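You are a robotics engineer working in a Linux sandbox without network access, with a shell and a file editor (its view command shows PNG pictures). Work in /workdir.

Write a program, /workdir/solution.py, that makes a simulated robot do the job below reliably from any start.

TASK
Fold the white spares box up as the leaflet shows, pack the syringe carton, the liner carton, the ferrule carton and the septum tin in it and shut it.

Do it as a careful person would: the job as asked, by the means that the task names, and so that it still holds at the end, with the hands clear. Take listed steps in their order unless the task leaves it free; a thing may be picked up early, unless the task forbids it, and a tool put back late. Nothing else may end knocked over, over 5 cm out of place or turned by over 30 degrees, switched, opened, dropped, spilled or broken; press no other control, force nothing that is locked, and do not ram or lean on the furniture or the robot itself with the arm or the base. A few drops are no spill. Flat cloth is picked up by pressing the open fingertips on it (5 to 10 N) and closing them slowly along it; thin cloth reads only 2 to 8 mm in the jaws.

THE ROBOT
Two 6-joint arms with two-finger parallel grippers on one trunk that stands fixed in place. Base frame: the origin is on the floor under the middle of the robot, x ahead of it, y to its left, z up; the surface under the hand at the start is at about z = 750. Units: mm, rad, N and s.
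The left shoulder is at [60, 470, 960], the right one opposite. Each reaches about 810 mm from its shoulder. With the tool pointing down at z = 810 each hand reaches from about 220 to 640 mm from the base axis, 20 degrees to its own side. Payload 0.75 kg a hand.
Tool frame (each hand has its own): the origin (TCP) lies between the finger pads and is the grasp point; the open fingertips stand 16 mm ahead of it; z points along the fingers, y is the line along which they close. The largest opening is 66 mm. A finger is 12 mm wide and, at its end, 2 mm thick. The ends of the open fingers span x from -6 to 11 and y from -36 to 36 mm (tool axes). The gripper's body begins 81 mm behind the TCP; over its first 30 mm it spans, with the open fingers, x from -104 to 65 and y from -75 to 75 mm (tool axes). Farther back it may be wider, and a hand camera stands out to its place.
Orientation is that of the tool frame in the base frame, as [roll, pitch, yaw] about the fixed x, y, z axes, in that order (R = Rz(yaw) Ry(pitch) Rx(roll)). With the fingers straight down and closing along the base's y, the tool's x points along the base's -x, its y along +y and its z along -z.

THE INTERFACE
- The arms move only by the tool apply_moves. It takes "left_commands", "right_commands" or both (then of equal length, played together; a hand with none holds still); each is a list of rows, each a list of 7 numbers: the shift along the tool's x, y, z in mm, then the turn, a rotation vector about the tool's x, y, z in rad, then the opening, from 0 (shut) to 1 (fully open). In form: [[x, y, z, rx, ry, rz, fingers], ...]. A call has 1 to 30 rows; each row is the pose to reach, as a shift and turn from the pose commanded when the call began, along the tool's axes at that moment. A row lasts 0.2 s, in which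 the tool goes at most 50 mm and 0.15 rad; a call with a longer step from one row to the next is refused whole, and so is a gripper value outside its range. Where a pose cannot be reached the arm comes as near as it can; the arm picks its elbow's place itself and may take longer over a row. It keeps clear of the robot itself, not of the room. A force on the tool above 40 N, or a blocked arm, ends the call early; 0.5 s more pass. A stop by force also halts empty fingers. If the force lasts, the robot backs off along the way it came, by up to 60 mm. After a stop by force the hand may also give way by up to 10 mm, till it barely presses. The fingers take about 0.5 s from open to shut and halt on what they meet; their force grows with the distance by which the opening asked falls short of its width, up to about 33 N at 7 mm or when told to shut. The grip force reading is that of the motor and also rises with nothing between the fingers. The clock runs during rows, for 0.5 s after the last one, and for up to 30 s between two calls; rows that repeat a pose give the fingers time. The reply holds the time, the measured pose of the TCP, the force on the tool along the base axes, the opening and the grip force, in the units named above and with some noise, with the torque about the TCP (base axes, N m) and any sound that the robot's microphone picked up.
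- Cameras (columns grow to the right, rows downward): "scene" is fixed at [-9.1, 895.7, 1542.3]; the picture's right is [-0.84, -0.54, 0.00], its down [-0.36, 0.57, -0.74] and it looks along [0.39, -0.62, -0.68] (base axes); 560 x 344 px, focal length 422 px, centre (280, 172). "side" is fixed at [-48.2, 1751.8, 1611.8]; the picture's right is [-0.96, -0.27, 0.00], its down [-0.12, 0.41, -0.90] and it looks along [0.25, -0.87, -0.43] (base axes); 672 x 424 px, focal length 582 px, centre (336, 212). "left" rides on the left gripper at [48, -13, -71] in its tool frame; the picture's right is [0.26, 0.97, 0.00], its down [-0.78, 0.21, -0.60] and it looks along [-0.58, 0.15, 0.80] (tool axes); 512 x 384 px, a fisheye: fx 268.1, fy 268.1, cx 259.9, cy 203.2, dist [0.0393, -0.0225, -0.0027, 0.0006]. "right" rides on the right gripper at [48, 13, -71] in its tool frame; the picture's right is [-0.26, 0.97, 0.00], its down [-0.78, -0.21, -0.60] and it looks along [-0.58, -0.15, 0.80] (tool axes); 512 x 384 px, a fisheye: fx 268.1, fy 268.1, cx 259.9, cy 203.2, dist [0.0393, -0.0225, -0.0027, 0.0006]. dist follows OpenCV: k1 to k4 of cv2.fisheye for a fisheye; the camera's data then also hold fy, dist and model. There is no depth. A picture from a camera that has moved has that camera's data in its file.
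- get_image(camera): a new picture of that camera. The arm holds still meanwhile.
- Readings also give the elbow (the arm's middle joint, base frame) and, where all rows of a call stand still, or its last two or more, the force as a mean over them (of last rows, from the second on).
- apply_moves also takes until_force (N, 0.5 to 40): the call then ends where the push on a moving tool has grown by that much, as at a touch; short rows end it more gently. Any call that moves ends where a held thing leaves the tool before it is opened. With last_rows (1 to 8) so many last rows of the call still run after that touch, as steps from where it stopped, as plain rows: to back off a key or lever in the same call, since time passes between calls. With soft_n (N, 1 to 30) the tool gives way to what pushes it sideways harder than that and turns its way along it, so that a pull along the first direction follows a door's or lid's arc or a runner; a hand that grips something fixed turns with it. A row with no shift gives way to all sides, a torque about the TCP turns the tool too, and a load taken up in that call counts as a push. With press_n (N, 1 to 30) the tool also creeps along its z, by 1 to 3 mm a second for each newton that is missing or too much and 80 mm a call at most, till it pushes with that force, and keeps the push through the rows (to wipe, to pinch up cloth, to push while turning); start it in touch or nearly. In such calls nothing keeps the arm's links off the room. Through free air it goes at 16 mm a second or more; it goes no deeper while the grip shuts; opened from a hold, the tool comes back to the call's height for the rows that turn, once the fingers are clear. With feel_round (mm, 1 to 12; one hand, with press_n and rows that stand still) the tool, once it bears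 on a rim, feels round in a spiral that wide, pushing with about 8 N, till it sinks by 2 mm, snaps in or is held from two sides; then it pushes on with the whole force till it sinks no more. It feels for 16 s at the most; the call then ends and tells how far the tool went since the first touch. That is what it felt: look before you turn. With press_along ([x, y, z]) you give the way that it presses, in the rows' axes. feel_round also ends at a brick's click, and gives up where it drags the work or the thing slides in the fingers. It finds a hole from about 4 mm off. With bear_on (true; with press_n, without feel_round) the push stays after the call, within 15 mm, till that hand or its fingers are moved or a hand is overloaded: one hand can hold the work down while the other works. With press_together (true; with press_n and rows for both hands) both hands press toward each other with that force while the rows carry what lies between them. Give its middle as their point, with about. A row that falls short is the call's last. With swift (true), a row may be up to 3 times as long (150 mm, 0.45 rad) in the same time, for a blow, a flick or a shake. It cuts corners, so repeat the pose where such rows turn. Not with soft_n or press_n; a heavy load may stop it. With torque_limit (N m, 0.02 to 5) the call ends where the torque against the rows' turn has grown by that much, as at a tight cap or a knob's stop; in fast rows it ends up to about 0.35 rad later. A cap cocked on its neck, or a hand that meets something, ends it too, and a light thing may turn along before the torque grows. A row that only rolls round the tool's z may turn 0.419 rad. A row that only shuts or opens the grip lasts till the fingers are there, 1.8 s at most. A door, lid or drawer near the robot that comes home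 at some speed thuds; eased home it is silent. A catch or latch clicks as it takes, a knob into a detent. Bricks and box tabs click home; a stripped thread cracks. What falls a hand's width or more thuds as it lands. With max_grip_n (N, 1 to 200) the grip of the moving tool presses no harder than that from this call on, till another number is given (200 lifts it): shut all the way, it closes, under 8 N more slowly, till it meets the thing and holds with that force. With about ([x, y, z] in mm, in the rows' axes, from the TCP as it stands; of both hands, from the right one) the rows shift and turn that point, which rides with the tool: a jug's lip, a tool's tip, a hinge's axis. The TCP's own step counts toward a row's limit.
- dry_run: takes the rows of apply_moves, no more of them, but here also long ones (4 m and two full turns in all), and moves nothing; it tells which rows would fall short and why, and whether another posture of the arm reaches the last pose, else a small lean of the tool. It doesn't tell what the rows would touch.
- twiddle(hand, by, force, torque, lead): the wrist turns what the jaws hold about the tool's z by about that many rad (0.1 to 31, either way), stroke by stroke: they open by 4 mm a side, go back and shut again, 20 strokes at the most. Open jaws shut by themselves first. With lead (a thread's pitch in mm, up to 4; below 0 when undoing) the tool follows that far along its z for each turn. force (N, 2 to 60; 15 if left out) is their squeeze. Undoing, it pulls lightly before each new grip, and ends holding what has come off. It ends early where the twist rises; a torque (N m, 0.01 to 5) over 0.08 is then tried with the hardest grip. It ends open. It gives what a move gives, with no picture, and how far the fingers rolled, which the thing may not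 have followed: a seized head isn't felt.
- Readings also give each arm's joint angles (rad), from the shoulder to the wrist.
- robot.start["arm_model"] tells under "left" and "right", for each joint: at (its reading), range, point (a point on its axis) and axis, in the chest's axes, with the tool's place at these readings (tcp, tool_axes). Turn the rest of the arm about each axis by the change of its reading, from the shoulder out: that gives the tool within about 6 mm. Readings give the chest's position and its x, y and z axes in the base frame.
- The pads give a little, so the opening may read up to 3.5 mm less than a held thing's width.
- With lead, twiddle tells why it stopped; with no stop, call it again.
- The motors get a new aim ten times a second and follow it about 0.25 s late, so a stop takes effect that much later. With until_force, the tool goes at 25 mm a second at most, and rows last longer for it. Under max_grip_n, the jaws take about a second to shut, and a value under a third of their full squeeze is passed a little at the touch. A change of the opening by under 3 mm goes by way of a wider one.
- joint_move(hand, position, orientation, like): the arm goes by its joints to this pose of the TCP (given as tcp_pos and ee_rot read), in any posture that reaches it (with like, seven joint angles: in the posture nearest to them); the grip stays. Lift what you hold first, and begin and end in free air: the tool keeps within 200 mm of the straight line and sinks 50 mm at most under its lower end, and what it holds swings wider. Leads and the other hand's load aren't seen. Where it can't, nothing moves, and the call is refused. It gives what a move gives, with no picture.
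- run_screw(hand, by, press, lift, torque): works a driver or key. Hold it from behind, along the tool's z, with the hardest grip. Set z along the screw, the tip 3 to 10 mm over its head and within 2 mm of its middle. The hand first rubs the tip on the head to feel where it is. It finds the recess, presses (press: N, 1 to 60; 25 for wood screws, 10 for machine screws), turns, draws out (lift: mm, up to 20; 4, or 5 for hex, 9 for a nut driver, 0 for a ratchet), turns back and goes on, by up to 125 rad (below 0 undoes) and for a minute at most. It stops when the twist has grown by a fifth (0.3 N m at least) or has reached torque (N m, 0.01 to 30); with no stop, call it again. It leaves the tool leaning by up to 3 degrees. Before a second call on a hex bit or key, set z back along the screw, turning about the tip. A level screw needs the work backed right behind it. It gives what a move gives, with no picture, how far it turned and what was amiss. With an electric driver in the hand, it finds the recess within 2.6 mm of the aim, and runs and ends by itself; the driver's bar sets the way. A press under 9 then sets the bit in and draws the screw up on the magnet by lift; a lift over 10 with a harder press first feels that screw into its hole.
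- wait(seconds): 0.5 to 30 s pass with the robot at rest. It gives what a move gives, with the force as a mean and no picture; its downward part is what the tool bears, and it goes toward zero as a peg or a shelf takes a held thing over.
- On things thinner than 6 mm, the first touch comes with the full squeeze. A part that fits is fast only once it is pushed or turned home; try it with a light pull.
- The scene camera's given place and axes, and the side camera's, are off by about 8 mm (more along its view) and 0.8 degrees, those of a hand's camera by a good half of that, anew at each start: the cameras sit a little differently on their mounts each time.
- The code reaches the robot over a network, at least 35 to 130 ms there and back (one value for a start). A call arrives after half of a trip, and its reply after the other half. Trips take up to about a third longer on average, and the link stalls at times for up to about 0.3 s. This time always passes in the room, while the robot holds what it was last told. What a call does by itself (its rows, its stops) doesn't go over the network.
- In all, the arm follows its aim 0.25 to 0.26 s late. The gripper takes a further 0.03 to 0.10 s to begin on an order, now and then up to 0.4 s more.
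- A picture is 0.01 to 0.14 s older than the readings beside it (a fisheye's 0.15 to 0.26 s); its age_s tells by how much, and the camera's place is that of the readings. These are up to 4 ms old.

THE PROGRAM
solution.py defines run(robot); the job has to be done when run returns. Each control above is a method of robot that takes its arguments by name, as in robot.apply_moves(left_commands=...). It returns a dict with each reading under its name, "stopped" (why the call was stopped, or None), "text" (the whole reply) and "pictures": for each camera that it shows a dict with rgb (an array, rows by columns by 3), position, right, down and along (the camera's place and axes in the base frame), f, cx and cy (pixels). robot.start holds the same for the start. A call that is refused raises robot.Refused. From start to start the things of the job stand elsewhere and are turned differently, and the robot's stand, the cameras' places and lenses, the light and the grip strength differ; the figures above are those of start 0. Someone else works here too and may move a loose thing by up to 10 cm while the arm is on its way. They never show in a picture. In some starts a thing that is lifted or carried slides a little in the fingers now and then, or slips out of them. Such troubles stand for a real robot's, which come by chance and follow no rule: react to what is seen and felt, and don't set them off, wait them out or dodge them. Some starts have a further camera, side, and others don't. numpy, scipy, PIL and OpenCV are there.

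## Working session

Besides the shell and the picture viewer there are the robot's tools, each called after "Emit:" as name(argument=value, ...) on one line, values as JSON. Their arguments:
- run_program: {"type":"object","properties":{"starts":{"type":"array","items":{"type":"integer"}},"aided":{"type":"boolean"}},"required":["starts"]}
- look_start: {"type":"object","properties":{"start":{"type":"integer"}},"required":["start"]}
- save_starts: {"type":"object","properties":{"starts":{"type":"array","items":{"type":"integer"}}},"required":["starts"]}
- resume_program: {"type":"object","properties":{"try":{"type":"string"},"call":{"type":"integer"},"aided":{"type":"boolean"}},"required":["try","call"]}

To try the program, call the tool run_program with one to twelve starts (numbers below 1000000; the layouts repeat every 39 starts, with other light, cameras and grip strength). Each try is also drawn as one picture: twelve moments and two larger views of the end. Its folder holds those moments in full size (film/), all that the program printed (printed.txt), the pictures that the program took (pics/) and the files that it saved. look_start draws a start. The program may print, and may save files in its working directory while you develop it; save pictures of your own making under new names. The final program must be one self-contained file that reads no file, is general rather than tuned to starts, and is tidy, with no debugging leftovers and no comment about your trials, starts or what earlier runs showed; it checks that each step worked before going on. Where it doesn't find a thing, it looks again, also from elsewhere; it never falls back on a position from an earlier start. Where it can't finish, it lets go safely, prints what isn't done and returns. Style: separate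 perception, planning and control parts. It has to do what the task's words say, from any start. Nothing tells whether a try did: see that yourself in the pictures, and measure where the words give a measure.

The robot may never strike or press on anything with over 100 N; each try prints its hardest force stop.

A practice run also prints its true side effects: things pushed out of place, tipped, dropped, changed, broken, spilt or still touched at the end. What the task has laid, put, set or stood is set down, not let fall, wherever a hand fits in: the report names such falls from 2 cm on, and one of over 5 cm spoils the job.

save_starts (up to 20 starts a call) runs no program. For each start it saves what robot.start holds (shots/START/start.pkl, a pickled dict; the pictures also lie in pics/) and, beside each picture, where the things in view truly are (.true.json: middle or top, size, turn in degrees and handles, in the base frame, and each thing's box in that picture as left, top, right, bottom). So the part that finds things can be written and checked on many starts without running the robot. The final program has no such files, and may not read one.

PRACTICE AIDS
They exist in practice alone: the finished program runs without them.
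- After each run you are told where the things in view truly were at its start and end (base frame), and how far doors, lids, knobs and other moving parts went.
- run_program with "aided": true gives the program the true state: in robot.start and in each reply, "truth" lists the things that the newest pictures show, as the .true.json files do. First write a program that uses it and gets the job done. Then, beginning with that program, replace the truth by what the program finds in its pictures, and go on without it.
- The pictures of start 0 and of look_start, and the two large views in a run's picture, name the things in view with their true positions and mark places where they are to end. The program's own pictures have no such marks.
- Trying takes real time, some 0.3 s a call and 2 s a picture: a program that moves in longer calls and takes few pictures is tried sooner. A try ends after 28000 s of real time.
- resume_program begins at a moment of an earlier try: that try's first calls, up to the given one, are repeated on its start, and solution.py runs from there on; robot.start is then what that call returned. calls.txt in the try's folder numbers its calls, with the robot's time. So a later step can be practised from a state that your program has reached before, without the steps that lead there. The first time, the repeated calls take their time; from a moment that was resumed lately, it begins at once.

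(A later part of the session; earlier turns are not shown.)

```bash
cd /workdir; cat exp/lib.py; cat exp/e39.py
```

```text
def tilt_of(R, C):
    T = inv(C.frame) @ R.left.pose; return np.degrees(np.arctan2(T[0, 2], -T[2, 2]))
def mom(R, C): return (inv(C.frame)[:3, :3] @ R.reply['left_wrist_torque'])[1]
def fz(R): return R.reply['left_wrist_force'][2]
def tlook(R, T, opening=66):
    """A look with the truth as a prior."""
    tr, L = R.tracker, R.left
    R.swing(L, Step(T, opening), max_grip_n=200); v = R.picture('left'); b = R.robot.truth['box'][1]
    tr.place_box(*b['centre'][:2], b['yaw'], 4, 1.2)
    for h in HINGES: tr.expect(h, true_angle(R, h), 1.5)
    s = tr.see_box(v, 'left', L.q); OUT.append(f"see{s:.2f}"); return s
def drag(R, x, y, yaw, at=(0, 0), N=16):
    L = R.left; A = R.tracker.floor(); B = flat_pose(x, y, A[2, 3], yaw); g = grip((*at, CARD), -Z, Y)
    R.swing(L, Step(pose(None, 80 * Z) @ A @ g, 66)); R.travel(L, [Step(pose(None, 7 * Z) @ A @ g)])
    R.move(L, [Step(A @ g, 66, N)], speed=25, rest=1); OUT.append(f"F{fz(R):.0f}")
    R.move(L, [Step(B @ g, 66, N)], speed=50, turn=15, rest=1); OUT.append(f"F{fz(R):.0f}")
    R.move(L, [Step(pose(None, 80 * Z) @ B @ g)]); flush('drag', x, y, yaw, tr_str(R.robot))
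def fork(R, name, C, a0, upto=90):
    L = R.left; n = C.length
    E = C.on_flap(a0, n, CARD / 2); zt = 3.0; h = E[2] - zt; w = min(E[0] + 12, 66)
    R.travel(L, [C.step((E[0] + 5, 0, zt + 20), 0, w, OUTER), C.step((E[0] + 5, 0, zt + 5), 0, w, OUTER)], speed=100)
    R.move(L, [C.step((E[0] + 5, 0, zt), 0, w, OUTER)], speed=30)
    def at(a, opening=0):
        E = C.on_flap(a, n, CARD / 2); w = h / np.tan(np.radians(a)) + CARD / sin(a)
        return Step(C.tool(E - h * Z, 0, min(w, E[0]), OUTER), opening)
    R.move(L, [at(a0)], rest=2); note(R, C, name, 'met')
    for part in ((a0 + 4, a0 + 8, 32), (40, 50), (62, 76, 90)):
        R.move(L, [at(a) for a in part], speed=40); note(R, C, name, 'f', False)
    return n - h
def fold(R, name, C, r, top, hold=12, N=4):
    L = R.left
    R.move(L, [Step(C.tool(C.on_flap(a, r), a - 90), 0, N) for a in np.linspace(90, top, 7)[1:]], turn=25, rest=1); note(R, C, name, f'{top}'); OUT.append(tr_str(R.robot)[:22])
    R.robot.wait(seconds=hold); note(R, C, name, 'held', False); back = 0.6 * top
    R.move(L, [Step(C.tool(C.on_flap(a, r), a - 90), 0) for a in np.linspace(top, back, 7)[1:]], turn=25)
    R.move(L, [Step(L.aim.T, 20)], rest=2); R.move(L, [Step(pose(None, 50 * Z) @ L.aim.T, 20)]); note(R, C, name, 'rest', False)
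def press(R, step, want=20, N=10):
    L = R.left; R.move(L, [step(N)], speed=25, rest=1)
    for _ in range(4):
        if fz(R) > want - 2: break
        N += min(want - fz(R), 8); R.move(L, [step(N)], speed=25, rest=1)
    return N
def balance(R, C, E, w, want, level=0.1, t=-4.0, dt=0.5):
    L = R.left
    R.travel(L, [C.step(E + 22 * Z, t, w, OUTER), C.step(E + 7 * Z, t, w, OUTER)], speed=100)
    N = press(R, lambda N: C.step(E, t, w, OUTER, N), want); s = f"N{N:.0f} F{fz(R):.0f} m"
    for _ in range(10):
        if mom(R, C) > level: break
        t += dt; R.move(L, [C.step(E, t, w, OUTER, N)])
    OUT.append(s + f"{mom(R, C):.1f} t{t}"); return N, t
def recover(R, e):
    L = R.left; OUT.append('TR ' + str(e)[:70]); R.move(L, [Step(L.pose, min(66, L.width + 12))], max_grip_n=200, rest=1); R.move(L, [Step(pose(None, 60 * Z) @ L.pose, 66)])
def best_flip(R, name):
    return max((1, -1), key=lambda f: R.left.ease([Crease(R.tracker.floor(), name, f).step(Crease.on_flap(a, 40), a - 90) for a in range(90, 151, 10)]))
def ear_tool(R, name, a, r, z, flip, lean=0):
    ps = panel_poses(R.tracker.floor(), {**R.tracker.angles(), name: a}); p = PANELS[name]; s = np.sign(p.hinge[0]); T = ps[name]
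    return tool_pose(apply(T, (s * (91.5 + z), p.hinge[1] + p.outward[1] * r, CARD / 2)), T[:3, :3] @ (-s * X), T[:3, 2], flip=flip)
def fold_ear(R, name, top=148, r=36, z=30, hold=15):
    L = R.left; a0 = true_angle(R, name)
    flip = max((1, -1), key=lambda f: L.ease([Step(ear_tool(R, name, a, r, z, f)) for a in np.linspace(a0, top, 8)]))
    tlook(R, pose(None, 70 * Z) @ ear_tool(R, name, a0, r, z, flip), 40); at = lambda a, z=z: ear_tool(R, name, a, r, z, flip)
    R.travel(L, [Step(at(a0, z + 35), 24), Step(at(a0), 24)], speed=80); R.move(L, [Step(at(a0), 0)], rest=2); OUT.append(f"w{L.width} g{L.squeeze} {tr_str(R.robot)}")
    for part in np.array_split(np.linspace(a0, top, 13)[1:], 3):
        R.move(L, [Step(at(a), 0) for a in part]); OUT.append(f"{part[-1]:.0f}:{true_angle(R, name):.0f} {tr_str(R.robot)[:20]}")
    R.robot.wait(seconds=hold)
    R.move(L, [Step(at(a), 0) for a in np.linspace(top, 0.6 * top, 6)[1:]]); R.move(L, [Step(at(0.6 * top), 20)], rest=2); R.move(L, [Step(at(0.6 * top, z + 60), 20)])
    flush(name, flip, '->', tr_str(R.robot))
def fstr(R):
    b = R.robot.truth['box'][1]; a = lambda h: true_angle(R, h)
    return f"[f{a('front'):.0f} t{a('top'):.0f}+{a('inner'):.0f} e{a('ear_lf'):.0f},{a('ear_rf'):.0f} s{a('side_l'):.0f},{a('side_r'):.0f} y{b['centre'][1]:.0f} z{b['centre'][2] - 751:.0f} w{R.left.width:.0f} g{R.left.squeeze:.0f} F{fz(R):.0f}]" + ''.join(l for l in R.reply['text'].split('\n') if 'sound' in l or 'hear' in l or 'click' in l)
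def pinch5(R, name, C, want=22, ex=5.5, drag=2.5, roll=42, hold=7):
    L = R.left; n = C.length; gap = 3.5; w = min(66, n + gap + 13); E = vec(n + gap, 0, -CARD / 2)
    N, t = balance(R, C, E, w, want)
    E = vec(n - drag, 0, E[2]); c = w - gap - ex
    R.move(L, [Step(C.tool(E, t, w - gap - 1, OUTER), c, N)], rest=1); note(R, C, name, f's{mom(R, C):.1f}')
    w = L.width + 1; P = apply(inv(C.frame) @ C.tool(E, t, w, OUTER), (TIP_MIDDLE, -C.flip * w / 2, TIP)); c = min(c, L.width - 2); d = w - n
    span = lambda r: d * cos(r) + np.sqrt(n * n - (d * sin(r))**2)
    R.move(L, [Step(C.tool(P - X * r / 12, t + r, span(r), INNER), c - (w - span(r)) - r / 20, N * (1 - r / 120)) for r in (1, 3, 8, 14, 22, 32, 44) if r <= roll + 2], turn=30); note(R, C, name, 'R', False)
    if L.squeeze > 2: R.robot.wait(seconds=hold); note(R, C, name, 'H', False)
    R.move(L, [Step(C.tool(P + 12 * Z, roll, span(roll), INNER), w), C.step((n / 2, 0, 60), roll * .6, 66)], max_grip_n=200)
def raise_flap(R, name, flip, along=0):
    L = R.left; tr = R.tracker; C = Crease(tr.floor(), name, flip)
    for k in range(8):
        tlook(R, Crease(tr.floor(), name, flip, along).tool((C.length / 2, 0, 85), 0)); a0 = ang(R, name)
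        if a0 > 16: break
        try: pinch5(R, name, Crease(tr.floor(), name, flip, along))
        except Trouble as e: recover(R, e)
        flush(name, along)
    C = Crease(tr.floor(), name, flip, along)
    r = fork(R, name, C, max(a0, 11)); flush(name, 'fork')
    return C, r
def wall2(f, t, r, outside=0.0, top=8):
    return Crease.on_flap(f, 53.2) + Crease.on_flap(f + top, 6.8) + Crease.on_flap(f + t, r, outside)
def sounds(R): return ' '.join(l for l in R.reply['text'].split('\n') if any(w in l.lower() for w in ('sound', 'hear', 'click', 'microph')))
def clamp2(R, flip, N=20, force=9, roll=46, hold=10, want=18, d=4, along=0):
    L = R.left; tr = R.tracker; C = Crease(tr.floor(), 'front', flip, along); f0 = true_angle(R, 'front'); a = ang(R, 'inner')
    roll = min(roll, 94 - f0); xk = 60 * cos(f0) + 1.5; P = vec(-d, 0, CARD / 2); w = min(66, xk + d + 8)
    xe = 60 * cos(f0) + 50 * cos(f0 + a); top = 60 * sin(f0) + 50 * sin(f0 + a); x1 = max(xe + 8, xk + 8) - 66
    R.swing(L, C.step((min(x1, xe - 10), 0, top + 15), 0, 66, INNER))
    R.travel(L, [C.step((min(x1, xe - 10), 0, top - 15), 0, 66, INNER), C.step((-d, 0, 25), 1, 66, INNER), C.step(P + 7 * Z, 1, w, INNER)], speed=80); OUT.append(fstr(R))
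    N = press(R, lambda N: C.step(P, 1, w, INNER, N), want, N); note(R, C, 'front', f'N{N:.0f}')
    R.move(L, [Step(C.tool(P, 1, xk + d, INNER), 0, N)], rest=4, max_grip_n=force); OUT.append(fstr(R))
    w = L.width + 1
    for part in np.array_split(np.linspace(1, roll, 7)[1:], 2):
        R.move(L, [Step(C.tool(P, r, w - r / 15, INNER), 0, N * (1 - r / 120)) for r in part], turn=25, speed=30, rest=1); OUT.append(f"{part[-1]:.0f}" + fstr(R))
    R.robot.wait(seconds=hold); OUT.append(fstr(R))
    R.move(L, [Step(C.tool(P, r, w, INNER), 0, N * 0.5) for r in (roll * 0.6, roll * 0.3)], turn=30); OUT.append(fstr(R))
    R.move(L, [Step(C.tool(P + 4 * Z, roll * 0.3, 66, INNER), 66)], speed=30, rest=1, max_grip_n=200)
    R.move(L, [C.step(P + vec(-14, 0, 30), 10, 66, INNER), C.step(P + vec(-14, 0, 110), 5, 66, INNER)]); OUT.append(fstr(R))
def roll_in(R, flip, r=24, tau=-15, z=42, hold=6):
    L = R.left; C = Crease(R.tracker.floor(), 'front', flip); f0, t0 = true_angle(R, 'front'), ang(R, 'inner')
    at = lambda f, t, out=CARD / 2 + 0.5, tau=tau: C.step(wall2(f, t, r, out), tau, 66, INNER)
    R.swing(L, Step(pose(None, 40 * Z) @ at(f0, t0).T, 66)); R.travel(L, [Step(pose(None, 10 * Z) @ at(f0, t0).T, 66)], speed=60); OUT.append(fstr(R))
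    for part in (((f0, t0), (f0, t0 + 15), (f0 + 3, 100)), (((f0 + 90) / 2, 102), (92, 104)), ((92, 115), (92, 125), (92, 132))):
        R.move(L, [at(f, t) for f, t in part], speed=50); OUT.append(fstr(R))
    steps = []
    for t, ta in ((135, -8), (150, -4), (160, 0)):
        I = wall2(90, t, r, CARD / 2); w = (CARD / 2 - I[0]) / cos(ta); I[2] = max(I[2], z - 4); steps.append(C.step(I, ta, w, INNER, 3))
    R.move(L, steps, speed=30, rest=1); OUT.append(fstr(R))
    R.move(L, [Step(C.tool((-3.4, 0, z), 0), 0, 4)], speed=40, rest=3, max_grip_n=200); note(R, C, 'front', 'hard'); OUT.append(fstr(R) + sounds(R))
    R.robot.wait(seconds=hold); OUT.append(fstr(R)); flush()
    return C
def tilt_press(R, C, z0=42, tau=-50, w=13, pushes=(14, 20, 28), N=8):
    L = R.left
    def at(t, N, dz=0, w=w):
        z = max(z0, 58 - (w - 8.45 * cos(t)) / max(1e-3, sin(-t))); return Step(C.tool(vec(1.45, 0, z + dz), t, w, OUTER), w, N)
    R.move(L, [at(0, 3, w=11)], rest=2, max_grip_n=200); OUT.append(fstr(R))
    for t in np.linspace(0, tau, 5)[1:]:
        R.move(L, [at(t, N)], turn=25, rest=1); note(R, C, 'front', f'{t:.0f}'); OUT.append(fstr(R))
    flush()
    for k, N in enumerate(pushes):
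        R.move(L, [at(tau, N, -1.5 * (k + 1))], speed=20, rest=3); note(R, C, 'front', f'N{N}'); OUT.append(fstr(R) + sounds(R))
    flush()
def rsay(R, arm, B):
    T = inv(B) @ arm.pose; p = apply(T, (2.6, 0, TIP))
    return f"{arm.side[0]}({p[0]:.0f},{p[1]:.1f},{p[2]:.1f} F{np.round(R.reply[arm.side + '_wrist_force']).astype(int).tolist()})"
def flip_for(arm, make):
    return max((1, -1), key=lambda f: arm.ease(make(f)))
def rlook(R, arm, T, opening=66, truth=False):
    tr = R.tracker; R.swing(arm, Step(T, opening), max_grip_n=200); v = R.picture(arm.side)
    for h in HINGES: tr.expect(h, true_angle(R, h), 1.5)
    s = tr.see_box(v, arm.side, arm.q); OUT.append(f"see{s:.2f}"); return s
def FW(p):
    """crease coordinates of the front wall (x out, X along, z) to floor coordinates"""
    return vec(p[1], -81.5 - p[0], p[2] + CARD / 2)
def notch(R, XR=-55, XL=30, tau=-48, lean=0, zo=46, push=14):
    tr, L, Rt = R.tracker, R.left, R.right; B = tr.floor(); f0 = true_angle(R, 'front')
    pin = lambda z, N=0: Step(B @ tool_pose((XL, 10, CARD + z), (0, -.25, -1), Y, 20, flip=1), 20, N)
    R.swing(L, pin(90)); R.travel(L, [pin(7)], speed=100); R.move(L, [pin(0, 12)], speed=25, rest=1); OUT.append(rsay(R, L, B))
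    a = vec(0, -sin(tau), -cos(tau)); c = vec(0, -cos(tau), sin(tau)); a = a * cos(lean) + X * sin(lean)
    def rt(p, w, N=0, ex=0): return Step(B @ tool_pose(FW(p + XR * Y), a, c, w, OUTER, flip=-1), w - ex, N)
    on = lambda f, out=2.5: Crease.on_flap(f, zo, out)
    T = rt(on(90), 20).T; OUT.append(f"x{(inv(B) @ T)[:3, 0].round(1)} ease {Rt.ease([rt(on(f0), 66), rt(on(90), 20)]):.2f}")
    back = vec(-sin(tau), 0, cos(tau))
    R.swing(Rt, rt(on(f0, 5) + 50 * back, 66)); R.travel(Rt, [rt(on(f0, 5), 66)], speed=60); OUT.append(fstr(R) + rsay(R, Rt, B))
    for part in ((f0, (f0 + 90) / 2), (80, 93)):
        R.move(Rt, [rt(on(f), 66) for f in part], speed=40, rest=1); OUT.append(f"{part[-1]}" + fstr(R) + rsay(R, Rt, B))
    on = lambda f, out=2.5, r=42: Crease.on_flap(f, r, out)
    for w in (45, 30, 19):
        R.move(Rt, [rt(on(94, r=41 + (w - 19) / 8), w)], speed=30, rest=1); OUT.append(f"w{w}" + fstr(R) + f"{Rt.width} g{Rt.squeeze}")
    R.move(Rt, [rt(on(95), 18, push, 1)], speed=30, rest=2); OUT.append(f"N" + fstr(R) + f"{Rt.width} g{Rt.squeeze}" + rsay(R, Rt, B))
    flush(); return B, rt, on
def v_close(R, B, XL=48, z=14):
    L = R.left; lean = (-.4, 0, -1)
    v = lambda y, z, w, N=0: Step(B @ tool_pose((XL, y, z), lean, Y, flip=1), w, N)
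    vi = lambda x, z, w, N=0: Step(B @ tool_pose(FW(vec(x, XL, z)), lean, -Y, w, INNER, flip=-1), w, N)
    R.move(L, [Step(pose(None, 75 * Z) @ L.aim.T, 20)]); OUT.append(fstr(R))
    R.swing(L, vi(-36, 85, 50)); R.travel(L, [vi(-36, 62, 50)], speed=70); OUT.append(fstr(R))
    R.move(L, [vi(-35, 46, 50), vi(-31, 32, 48, 4)], speed=40); OUT.append(fstr(R) + rsay(R, L, B))
    R.move(L, [vi(-26, 18, 40, 9)], speed=30, rest=1); OUT.append(fstr(R) + rsay(R, L, B))
    R.move(L, [vi(-24, 16, 28, 8), vi(-17, 12, 19, 5)], speed=15, rest=1); OUT.append(fstr(R) + rsay(R, L, B))
    R.move(L, [v(-78.1, z, 7, 2)], speed=15, rest=3); OUT.append(fstr(R) + rsay(R, L, B)); flush()
    return v
def flatten(R, name, C, a0, r=31, top=178, hold=10, N=6):
    L = R.left; at = lambda a, N=0, out=CARD / 2: C.step(C.on_flap(a, r, out), 0, 66, OUTER, N)
    x0 = max(C.length * cos(a0), 0) + 9
    R.travel(L, [C.step((x0, 0, C.length + 15), 0, 66, OUTER), C.step((x0, 0, r), 0, 66, OUTER)], speed=80)
    for part in ((90, 105, 120), (135, 150, 165)):
        R.move(L, [at(a) for a in part], speed=40); note(R, C, name, f'{part[-1]}', False)
    R.move(L, [at(top - 3, N)], speed=30, rest=2); note(R, C, name, 'flat'); OUT.append(tr_str(R.robot)[:22])
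    R._took(R.robot.wait(seconds=hold)); note(R, C, name, 'held', False)
    R.move(L, [at(a) for a in (160, 140, 120, 100)] + [C.step((10, 0, r + 5), 0, 66, OUTER), C.step((12, 0, C.length + 20), 0, 66, OUTER)], speed=60); note(R, C, name, 'rest', False); flush(name)
def rcal(R):
    tr, Rt = R.tracker, R.right; B = tr.floor(); P = lambda p, z, y, f: B @ tool_pose(p, z, y, flip=f)
    R.jump(Rt, P((-30, -200, 170), (.2, .45, -.85), X, 1)); R.move(Rt, [Rt.aim], rest=1)
    for p, z, y in (((-30, -190, 150), (.2, .45, -.85), X), ((-80, -150, 110), (.1, .6, -.75), (1, .3, 0)), ((0, -150, 110), (.4, .6, -.7), (1, -.8, 0)), ((-55, -170, 75), (0, .74, -.67), (0, -.67, -.74))):
        rlook(R, Rt, P(p, z, y, 1 if y[0] else -1))
    flush('rcal')
def chain_point(f, t, i, r, outside=0.0):
    return Crease.on_flap(f, 53.2) + Crease.on_flap(f + t, 6.8) + Crease.on_flap(f + t + i, r, outside)
def scoop(R, B, N=6, into=5, up=14, tau=-48, XR=-20, fwd=2):
    Rt = R.right; a = vec(0, -sin(tau), -cos(tau)); c = vec(0, -cos(tau), sin(tau))
    def rt(x, z, N=0, tau=tau): return Step(B @ tool_pose(FW(vec(x, XR, z)), (0, -sin(tau), -cos(tau)), (0, -cos(tau), sin(tau)), flip=-1), 0.5, N)
    z0 = -CARD / 2 + 2.4 * sin(-tau); E = 109.8 + 1.6
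    R.travel(Rt, [rt(E + 12, 25), rt(E + 9, 8)], speed=80); R.move(Rt, [rt(E + 9, z0, N)], speed=25, rest=1); OUT.append(rsay(R, Rt, B))
    R.move(Rt, [rt(E - into, z0, N)], speed=25, rest=1); OUT.append(rsay(R, Rt, B))
    R.move(Rt, [rt(E - into - fwd, z0 + up)], speed=20, rest=1); OUT.append(rsay(R, Rt, B) + fstr(R)[:14]); flush(N, into)
    return rt
def drag(R, x, y, yaw, at=(0, 0), N=14):
    L = R.left; A = R.tracker.floor(); B = flat_pose(x, y, A[2, 3], yaw); g = grip((*at, CARD), -Z, Y)
    R.swing(L, Step(pose(None, 80 * Z) @ A @ g, 66)); R.travel(L, [Step(pose(None, 7 * Z) @ A @ g)])
    R.move(L, [Step(A @ g, 66, N)], speed=25, rest=1); OUT.append(f"F{fz(R):.0f}"); hold = inv(A) @ L.pose; aim = B
    for k in range(3):
        R.move(L, [Step(aim @ g, 66, N)], speed=50, turn=15, rest=1); now = L.pose @ inv(hold); OUT.append(f"F{fz(R):.0f} {now[:2, 3].round()} {yaw_of(now):.0f}")
        d = B[:2, 3] - now[:2, 3]; e = wrap(yaw - yaw_of(now))
        if np.linalg.norm(d) < 4 and abs(e) < 1.5: break
        aim = flat_pose(*(aim[:2, 3] + d), A[2, 3], yaw_of(aim) + e)
    R.move(L, [Step(flat_pose(*now[:2, 3], A[2, 3], yaw_of(now)) @ g, 66, N / 2), Step(pose(None, 80 * Z) @ flat_pose(*now[:2, 3], A[2, 3], yaw_of(now)) @ g)]); flush('drag', x, y, yaw, tr_str(R.robot))
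def best_flip(R, name, along=0):
    return max((1, -1), key=lambda f: R.left.ease([Crease(R.tracker.floor(), name, f, along).step((15 - t * .7, 0, t * .4), t) for t in range(-5, 51, 5)]))
def rpin(R, p=(0, -165, CARD), tilt=30, N=16, w=50):
    Rt = R.right; B = R.tracker.floor(); a = vec(0, sin(tilt), -cos(tilt))
    flip = flip_for(Rt, lambda f: [Step(B @ tool_pose(p, a, X, flip=f))])
    at = lambda z, N=0: Step(B @ tool_pose(vec(*p) + z * Z, a, X, flip=flip), w, N)
    R.swing(Rt, at(70)); R.travel(Rt, [at(9)], speed=80); R.move(Rt, [at(0, N)], speed=25, rest=1); flush('pin', flip, rsay(R, Rt, B)); return at
def edge_z(R, name):
    b = R.robot.truth['box'][1]; ps = panel_poses(pose(), {h: true_angle(R, h) for h in HINGES}); p = PANELS[name]
    return apply(ps[name], p.hinge + p.outward * p.length)[2] - CARD / 2
def lscoop(R, name, C, t, N=5, into=5, up=11, fwd=2):
    L = R.left; n = C.length; z0 = -CARD / 2 + 2.4 * sin(-t); at = lambda x, z, N=0: C.step((n + x, 0, z), t, 66, OUTER, N)
    R.travel(L, [at(9, 22), at(8, 7)], speed=80); R.move(L, [at(8, z0, N)], speed=25, rest=1); F = fz(R)
    R.move(L, [at(-into, z0, N)], speed=25, rest=1); o = lambda: apply(inv(C.frame) @ L.pose, (2.6, C.flip * 33, TIP)); a = o(); e = edge_z(R, name)
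    R.move(L, [at(-into - fwd, z0 + up)], speed=20, rest=1); b = o()
    OUT.append(f"t{t}N{N}[F{F:.0f} {a[0] - n:.0f},{a[2]:.0f} e{e:.0f} > {b[0] - n:.0f},{b[2]:.0f} E{edge_z(R, name):.0f}]")
    R.move(L, [at(12, up + 2), at(12, 25)], speed=60)
def pinch6(R, name, C, want=20, ex=5.5, force=200, drag=2.5, rolls=((2, 4), (6, 8), (11, 14)), level=0.1, turn=15, sink=0):
    L = R.left; n = C.length; gap = 3.5; w = min(66, n + gap + 13); E = vec(n + gap, 0, -CARD / 2)
    N, t = balance(R, C, E, w, want, level); OUT.pop()
    E = vec(n - drag, 0, E[2]); c = w - gap - ex if force > 100 else 0
    R.move(L, [Step(C.tool(E, t, w - gap - 1, OUTER), c, N)], rest=1 if c else 5, max_grip_n=force); s = f"{ang(R, name):.0f}/{L.width - w:.1f}/{L.squeeze:.0f}"; w0 = w
    w = L.width + 1; P = apply(inv(C.frame) @ C.tool(E, t, w, OUTER), (TIP_MIDDLE, -C.flip * w / 2, TIP))
    for part in rolls:
        R.move(L, [Step(C.tool(P - X * r / 12, t + r, w, INNER), c, N * (1 - r / 120)) for r in part], turn=turn); s += f" {ang(R, name):.0f}/{L.width - w0:.0f}/{L.squeeze:.0f}"
    R.move(L, [Step(C.tool(P + 12 * Z, 14, w, INNER), 66), C.step((n / 2, 0, 60), 5, 66)], max_grip_n=200); OUT.append(f"[t{t} {s}]")
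def pinch7(R, name, C, want=18, force=10, roll=30, hold=5):
    L = R.left; n = C.length; gap = 3.5; w = min(66, n + gap + 13); E = vec(n + gap, 0, -CARD / 2)
    N, t = balance(R, C, E, w, want); E = vec(n - 2.5, 0, E[2])
    R.move(L, [Step(C.tool(E, t, w - gap - 1, OUTER), 0, N)], rest=5, max_grip_n=force)
    w = L.width + 1; P = apply(inv(C.frame) @ C.tool(E, t, w, OUTER), (TIP_MIDDLE, -C.flip * w / 2, TIP)); d = w - n
    span = lambda r: d * cos(r) + np.sqrt(n * n - (d * sin(r))**2)
    R.move(L, [Step(C.tool(P - X * r / 12, t + r, span(r), INNER), 0, N * (1 - r / 120)) for r in np.linspace(0, roll, 7)[1:]], turn=25, rest=1); note(R, C, name, 'R', False)
    if L.width > 0.7 * n: R._took(R.robot.wait(seconds=hold)); note(R, C, name, 'H', False)
    R.move(L, [Step(C.tool(P + 12 * Z, roll, span(roll), INNER), 66), C.step((n / 2, 0, 60), roll * .6, 66)], max_grip_n=200)
def sweep(R, name, C, r, top=176, hold=10, w=32):
    L = R.left; at = lambda a, N=0, out=CARD / 2: C.step(C.on_flap(a, r, out), 0, w, OUTER, N)
    R.move(L, [at(90)], rest=2, speed=30)
    for part in ((105, 120), (135, 150, min(top, 165))):
        R.move(L, [at(a) for a in part], speed=40); note(R, C, name, f'{part[-1]}', False)
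    R.move(L, [at(top, 5 * (top > 170))], speed=30, rest=2); note(R, C, name, 'flat'); OUT.append(tr_str(R.robot)[:22])
    R._took(R.robot.wait(seconds=hold)); note(R, C, name, 'held', False)
    R.move(L, [at(a) for a in (150, 130, 110, 90)] + [C.step((14, 0, r + 5), 0, w, OUTER), C.step((14, 0, C.length + 20), 0, w, OUTER)], speed=60); note(R, C, name, 'rest', False); flush(name)
def crease_up(R, name, along=0, top=176):
    L = R.left; tr = R.tracker
    flip = flip_for(L, lambda f: [Crease(tr.floor(), name, f, along).step((20, 0, 0), t) for t in (-5, 0, 10, 20, 30)])
    for k in range(4):
        tlook(R, Crease(tr.floor(), name, flip, along).tool((22, 0, 85), 0)); a0 = ang(R, name)
        if a0 > 15: break
        try: pinch7(R, name, Crease(tr.floor(), name, flip, along))
        except Trouble as e: recover(R, e); R.jump(L, L.aim.T)
        flush(name)
    C = Crease(tr.floor(), name, flip, along); r = fork(R, name, C, a0); flush(name, 'fork', round(r)); sweep(R, name, C, r, top); return flip
def ridge_pin(R, N=14, XR=-55, tau=-48):
    Rt = R.right; B = R.tracker.floor(); a = vec(0, -sin(tau), -cos(tau)); c = vec(0, -cos(tau), sin(tau))
    def rt(x, z, N=0): return Step(B @ tool_pose(FW(vec(x, XR, z)), a, c, flip=-1), 0.5, N)
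    R.swing(Rt, rt(20, 110)); R.jump(Rt, Rt.aim.T); R.travel(Rt, [rt(-15, 64)], speed=80); R.move(Rt, [rt(-15, 53, N)], speed=25, rest=1); flush('ridge', rsay(R, Rt, B)); return rt
RESUME = '/workdir/runs/057_start0/state_home.pkl'
def experiment(R):
    tr, L, Rt = R.tracker, R.left, R.right; B = tr.floor()
    assert np.linalg.norm(L.pose[:3, 3] - L.aim.T[:3, 3]) < 12 and 8 < L.width < 11
    v = lambda y, z, w, N=0: Step(B @ tool_pose((48, y, z), (-.4, 0, -1), Y, flip=1), w, N)
    R.move(L, [v(-78, 16, 40)], rest=2); R.move(L, [v(-78, 100, 40)])
    R.move(Rt, [Step(pose(None, 20 * Z) @ Rt.aim.T), Step(pose(None, (0, -100, 100)) @ Rt.aim.T)]); OUT.append(fstr(R)); flush()
    assert true_angle(R, 'top') > 78
    R.jump(L, L.aim.T)
    tlook(R, B @ grip((0, 0, 130), -Z, Y)); drag(R, 410, 235, yaw_of(tr.floor()))
    tlook(R, tr.floor() @ grip((0, 100, 130), -Z, Y)); ridge_pin(R)
    save_state(R, 'locked')
    for name, along in (('wing_r', 18), ('wing_l', -18), ('flap', 0)):
        flip = crease_up(R, name, along); save_state(R, name, flip=flip)
```

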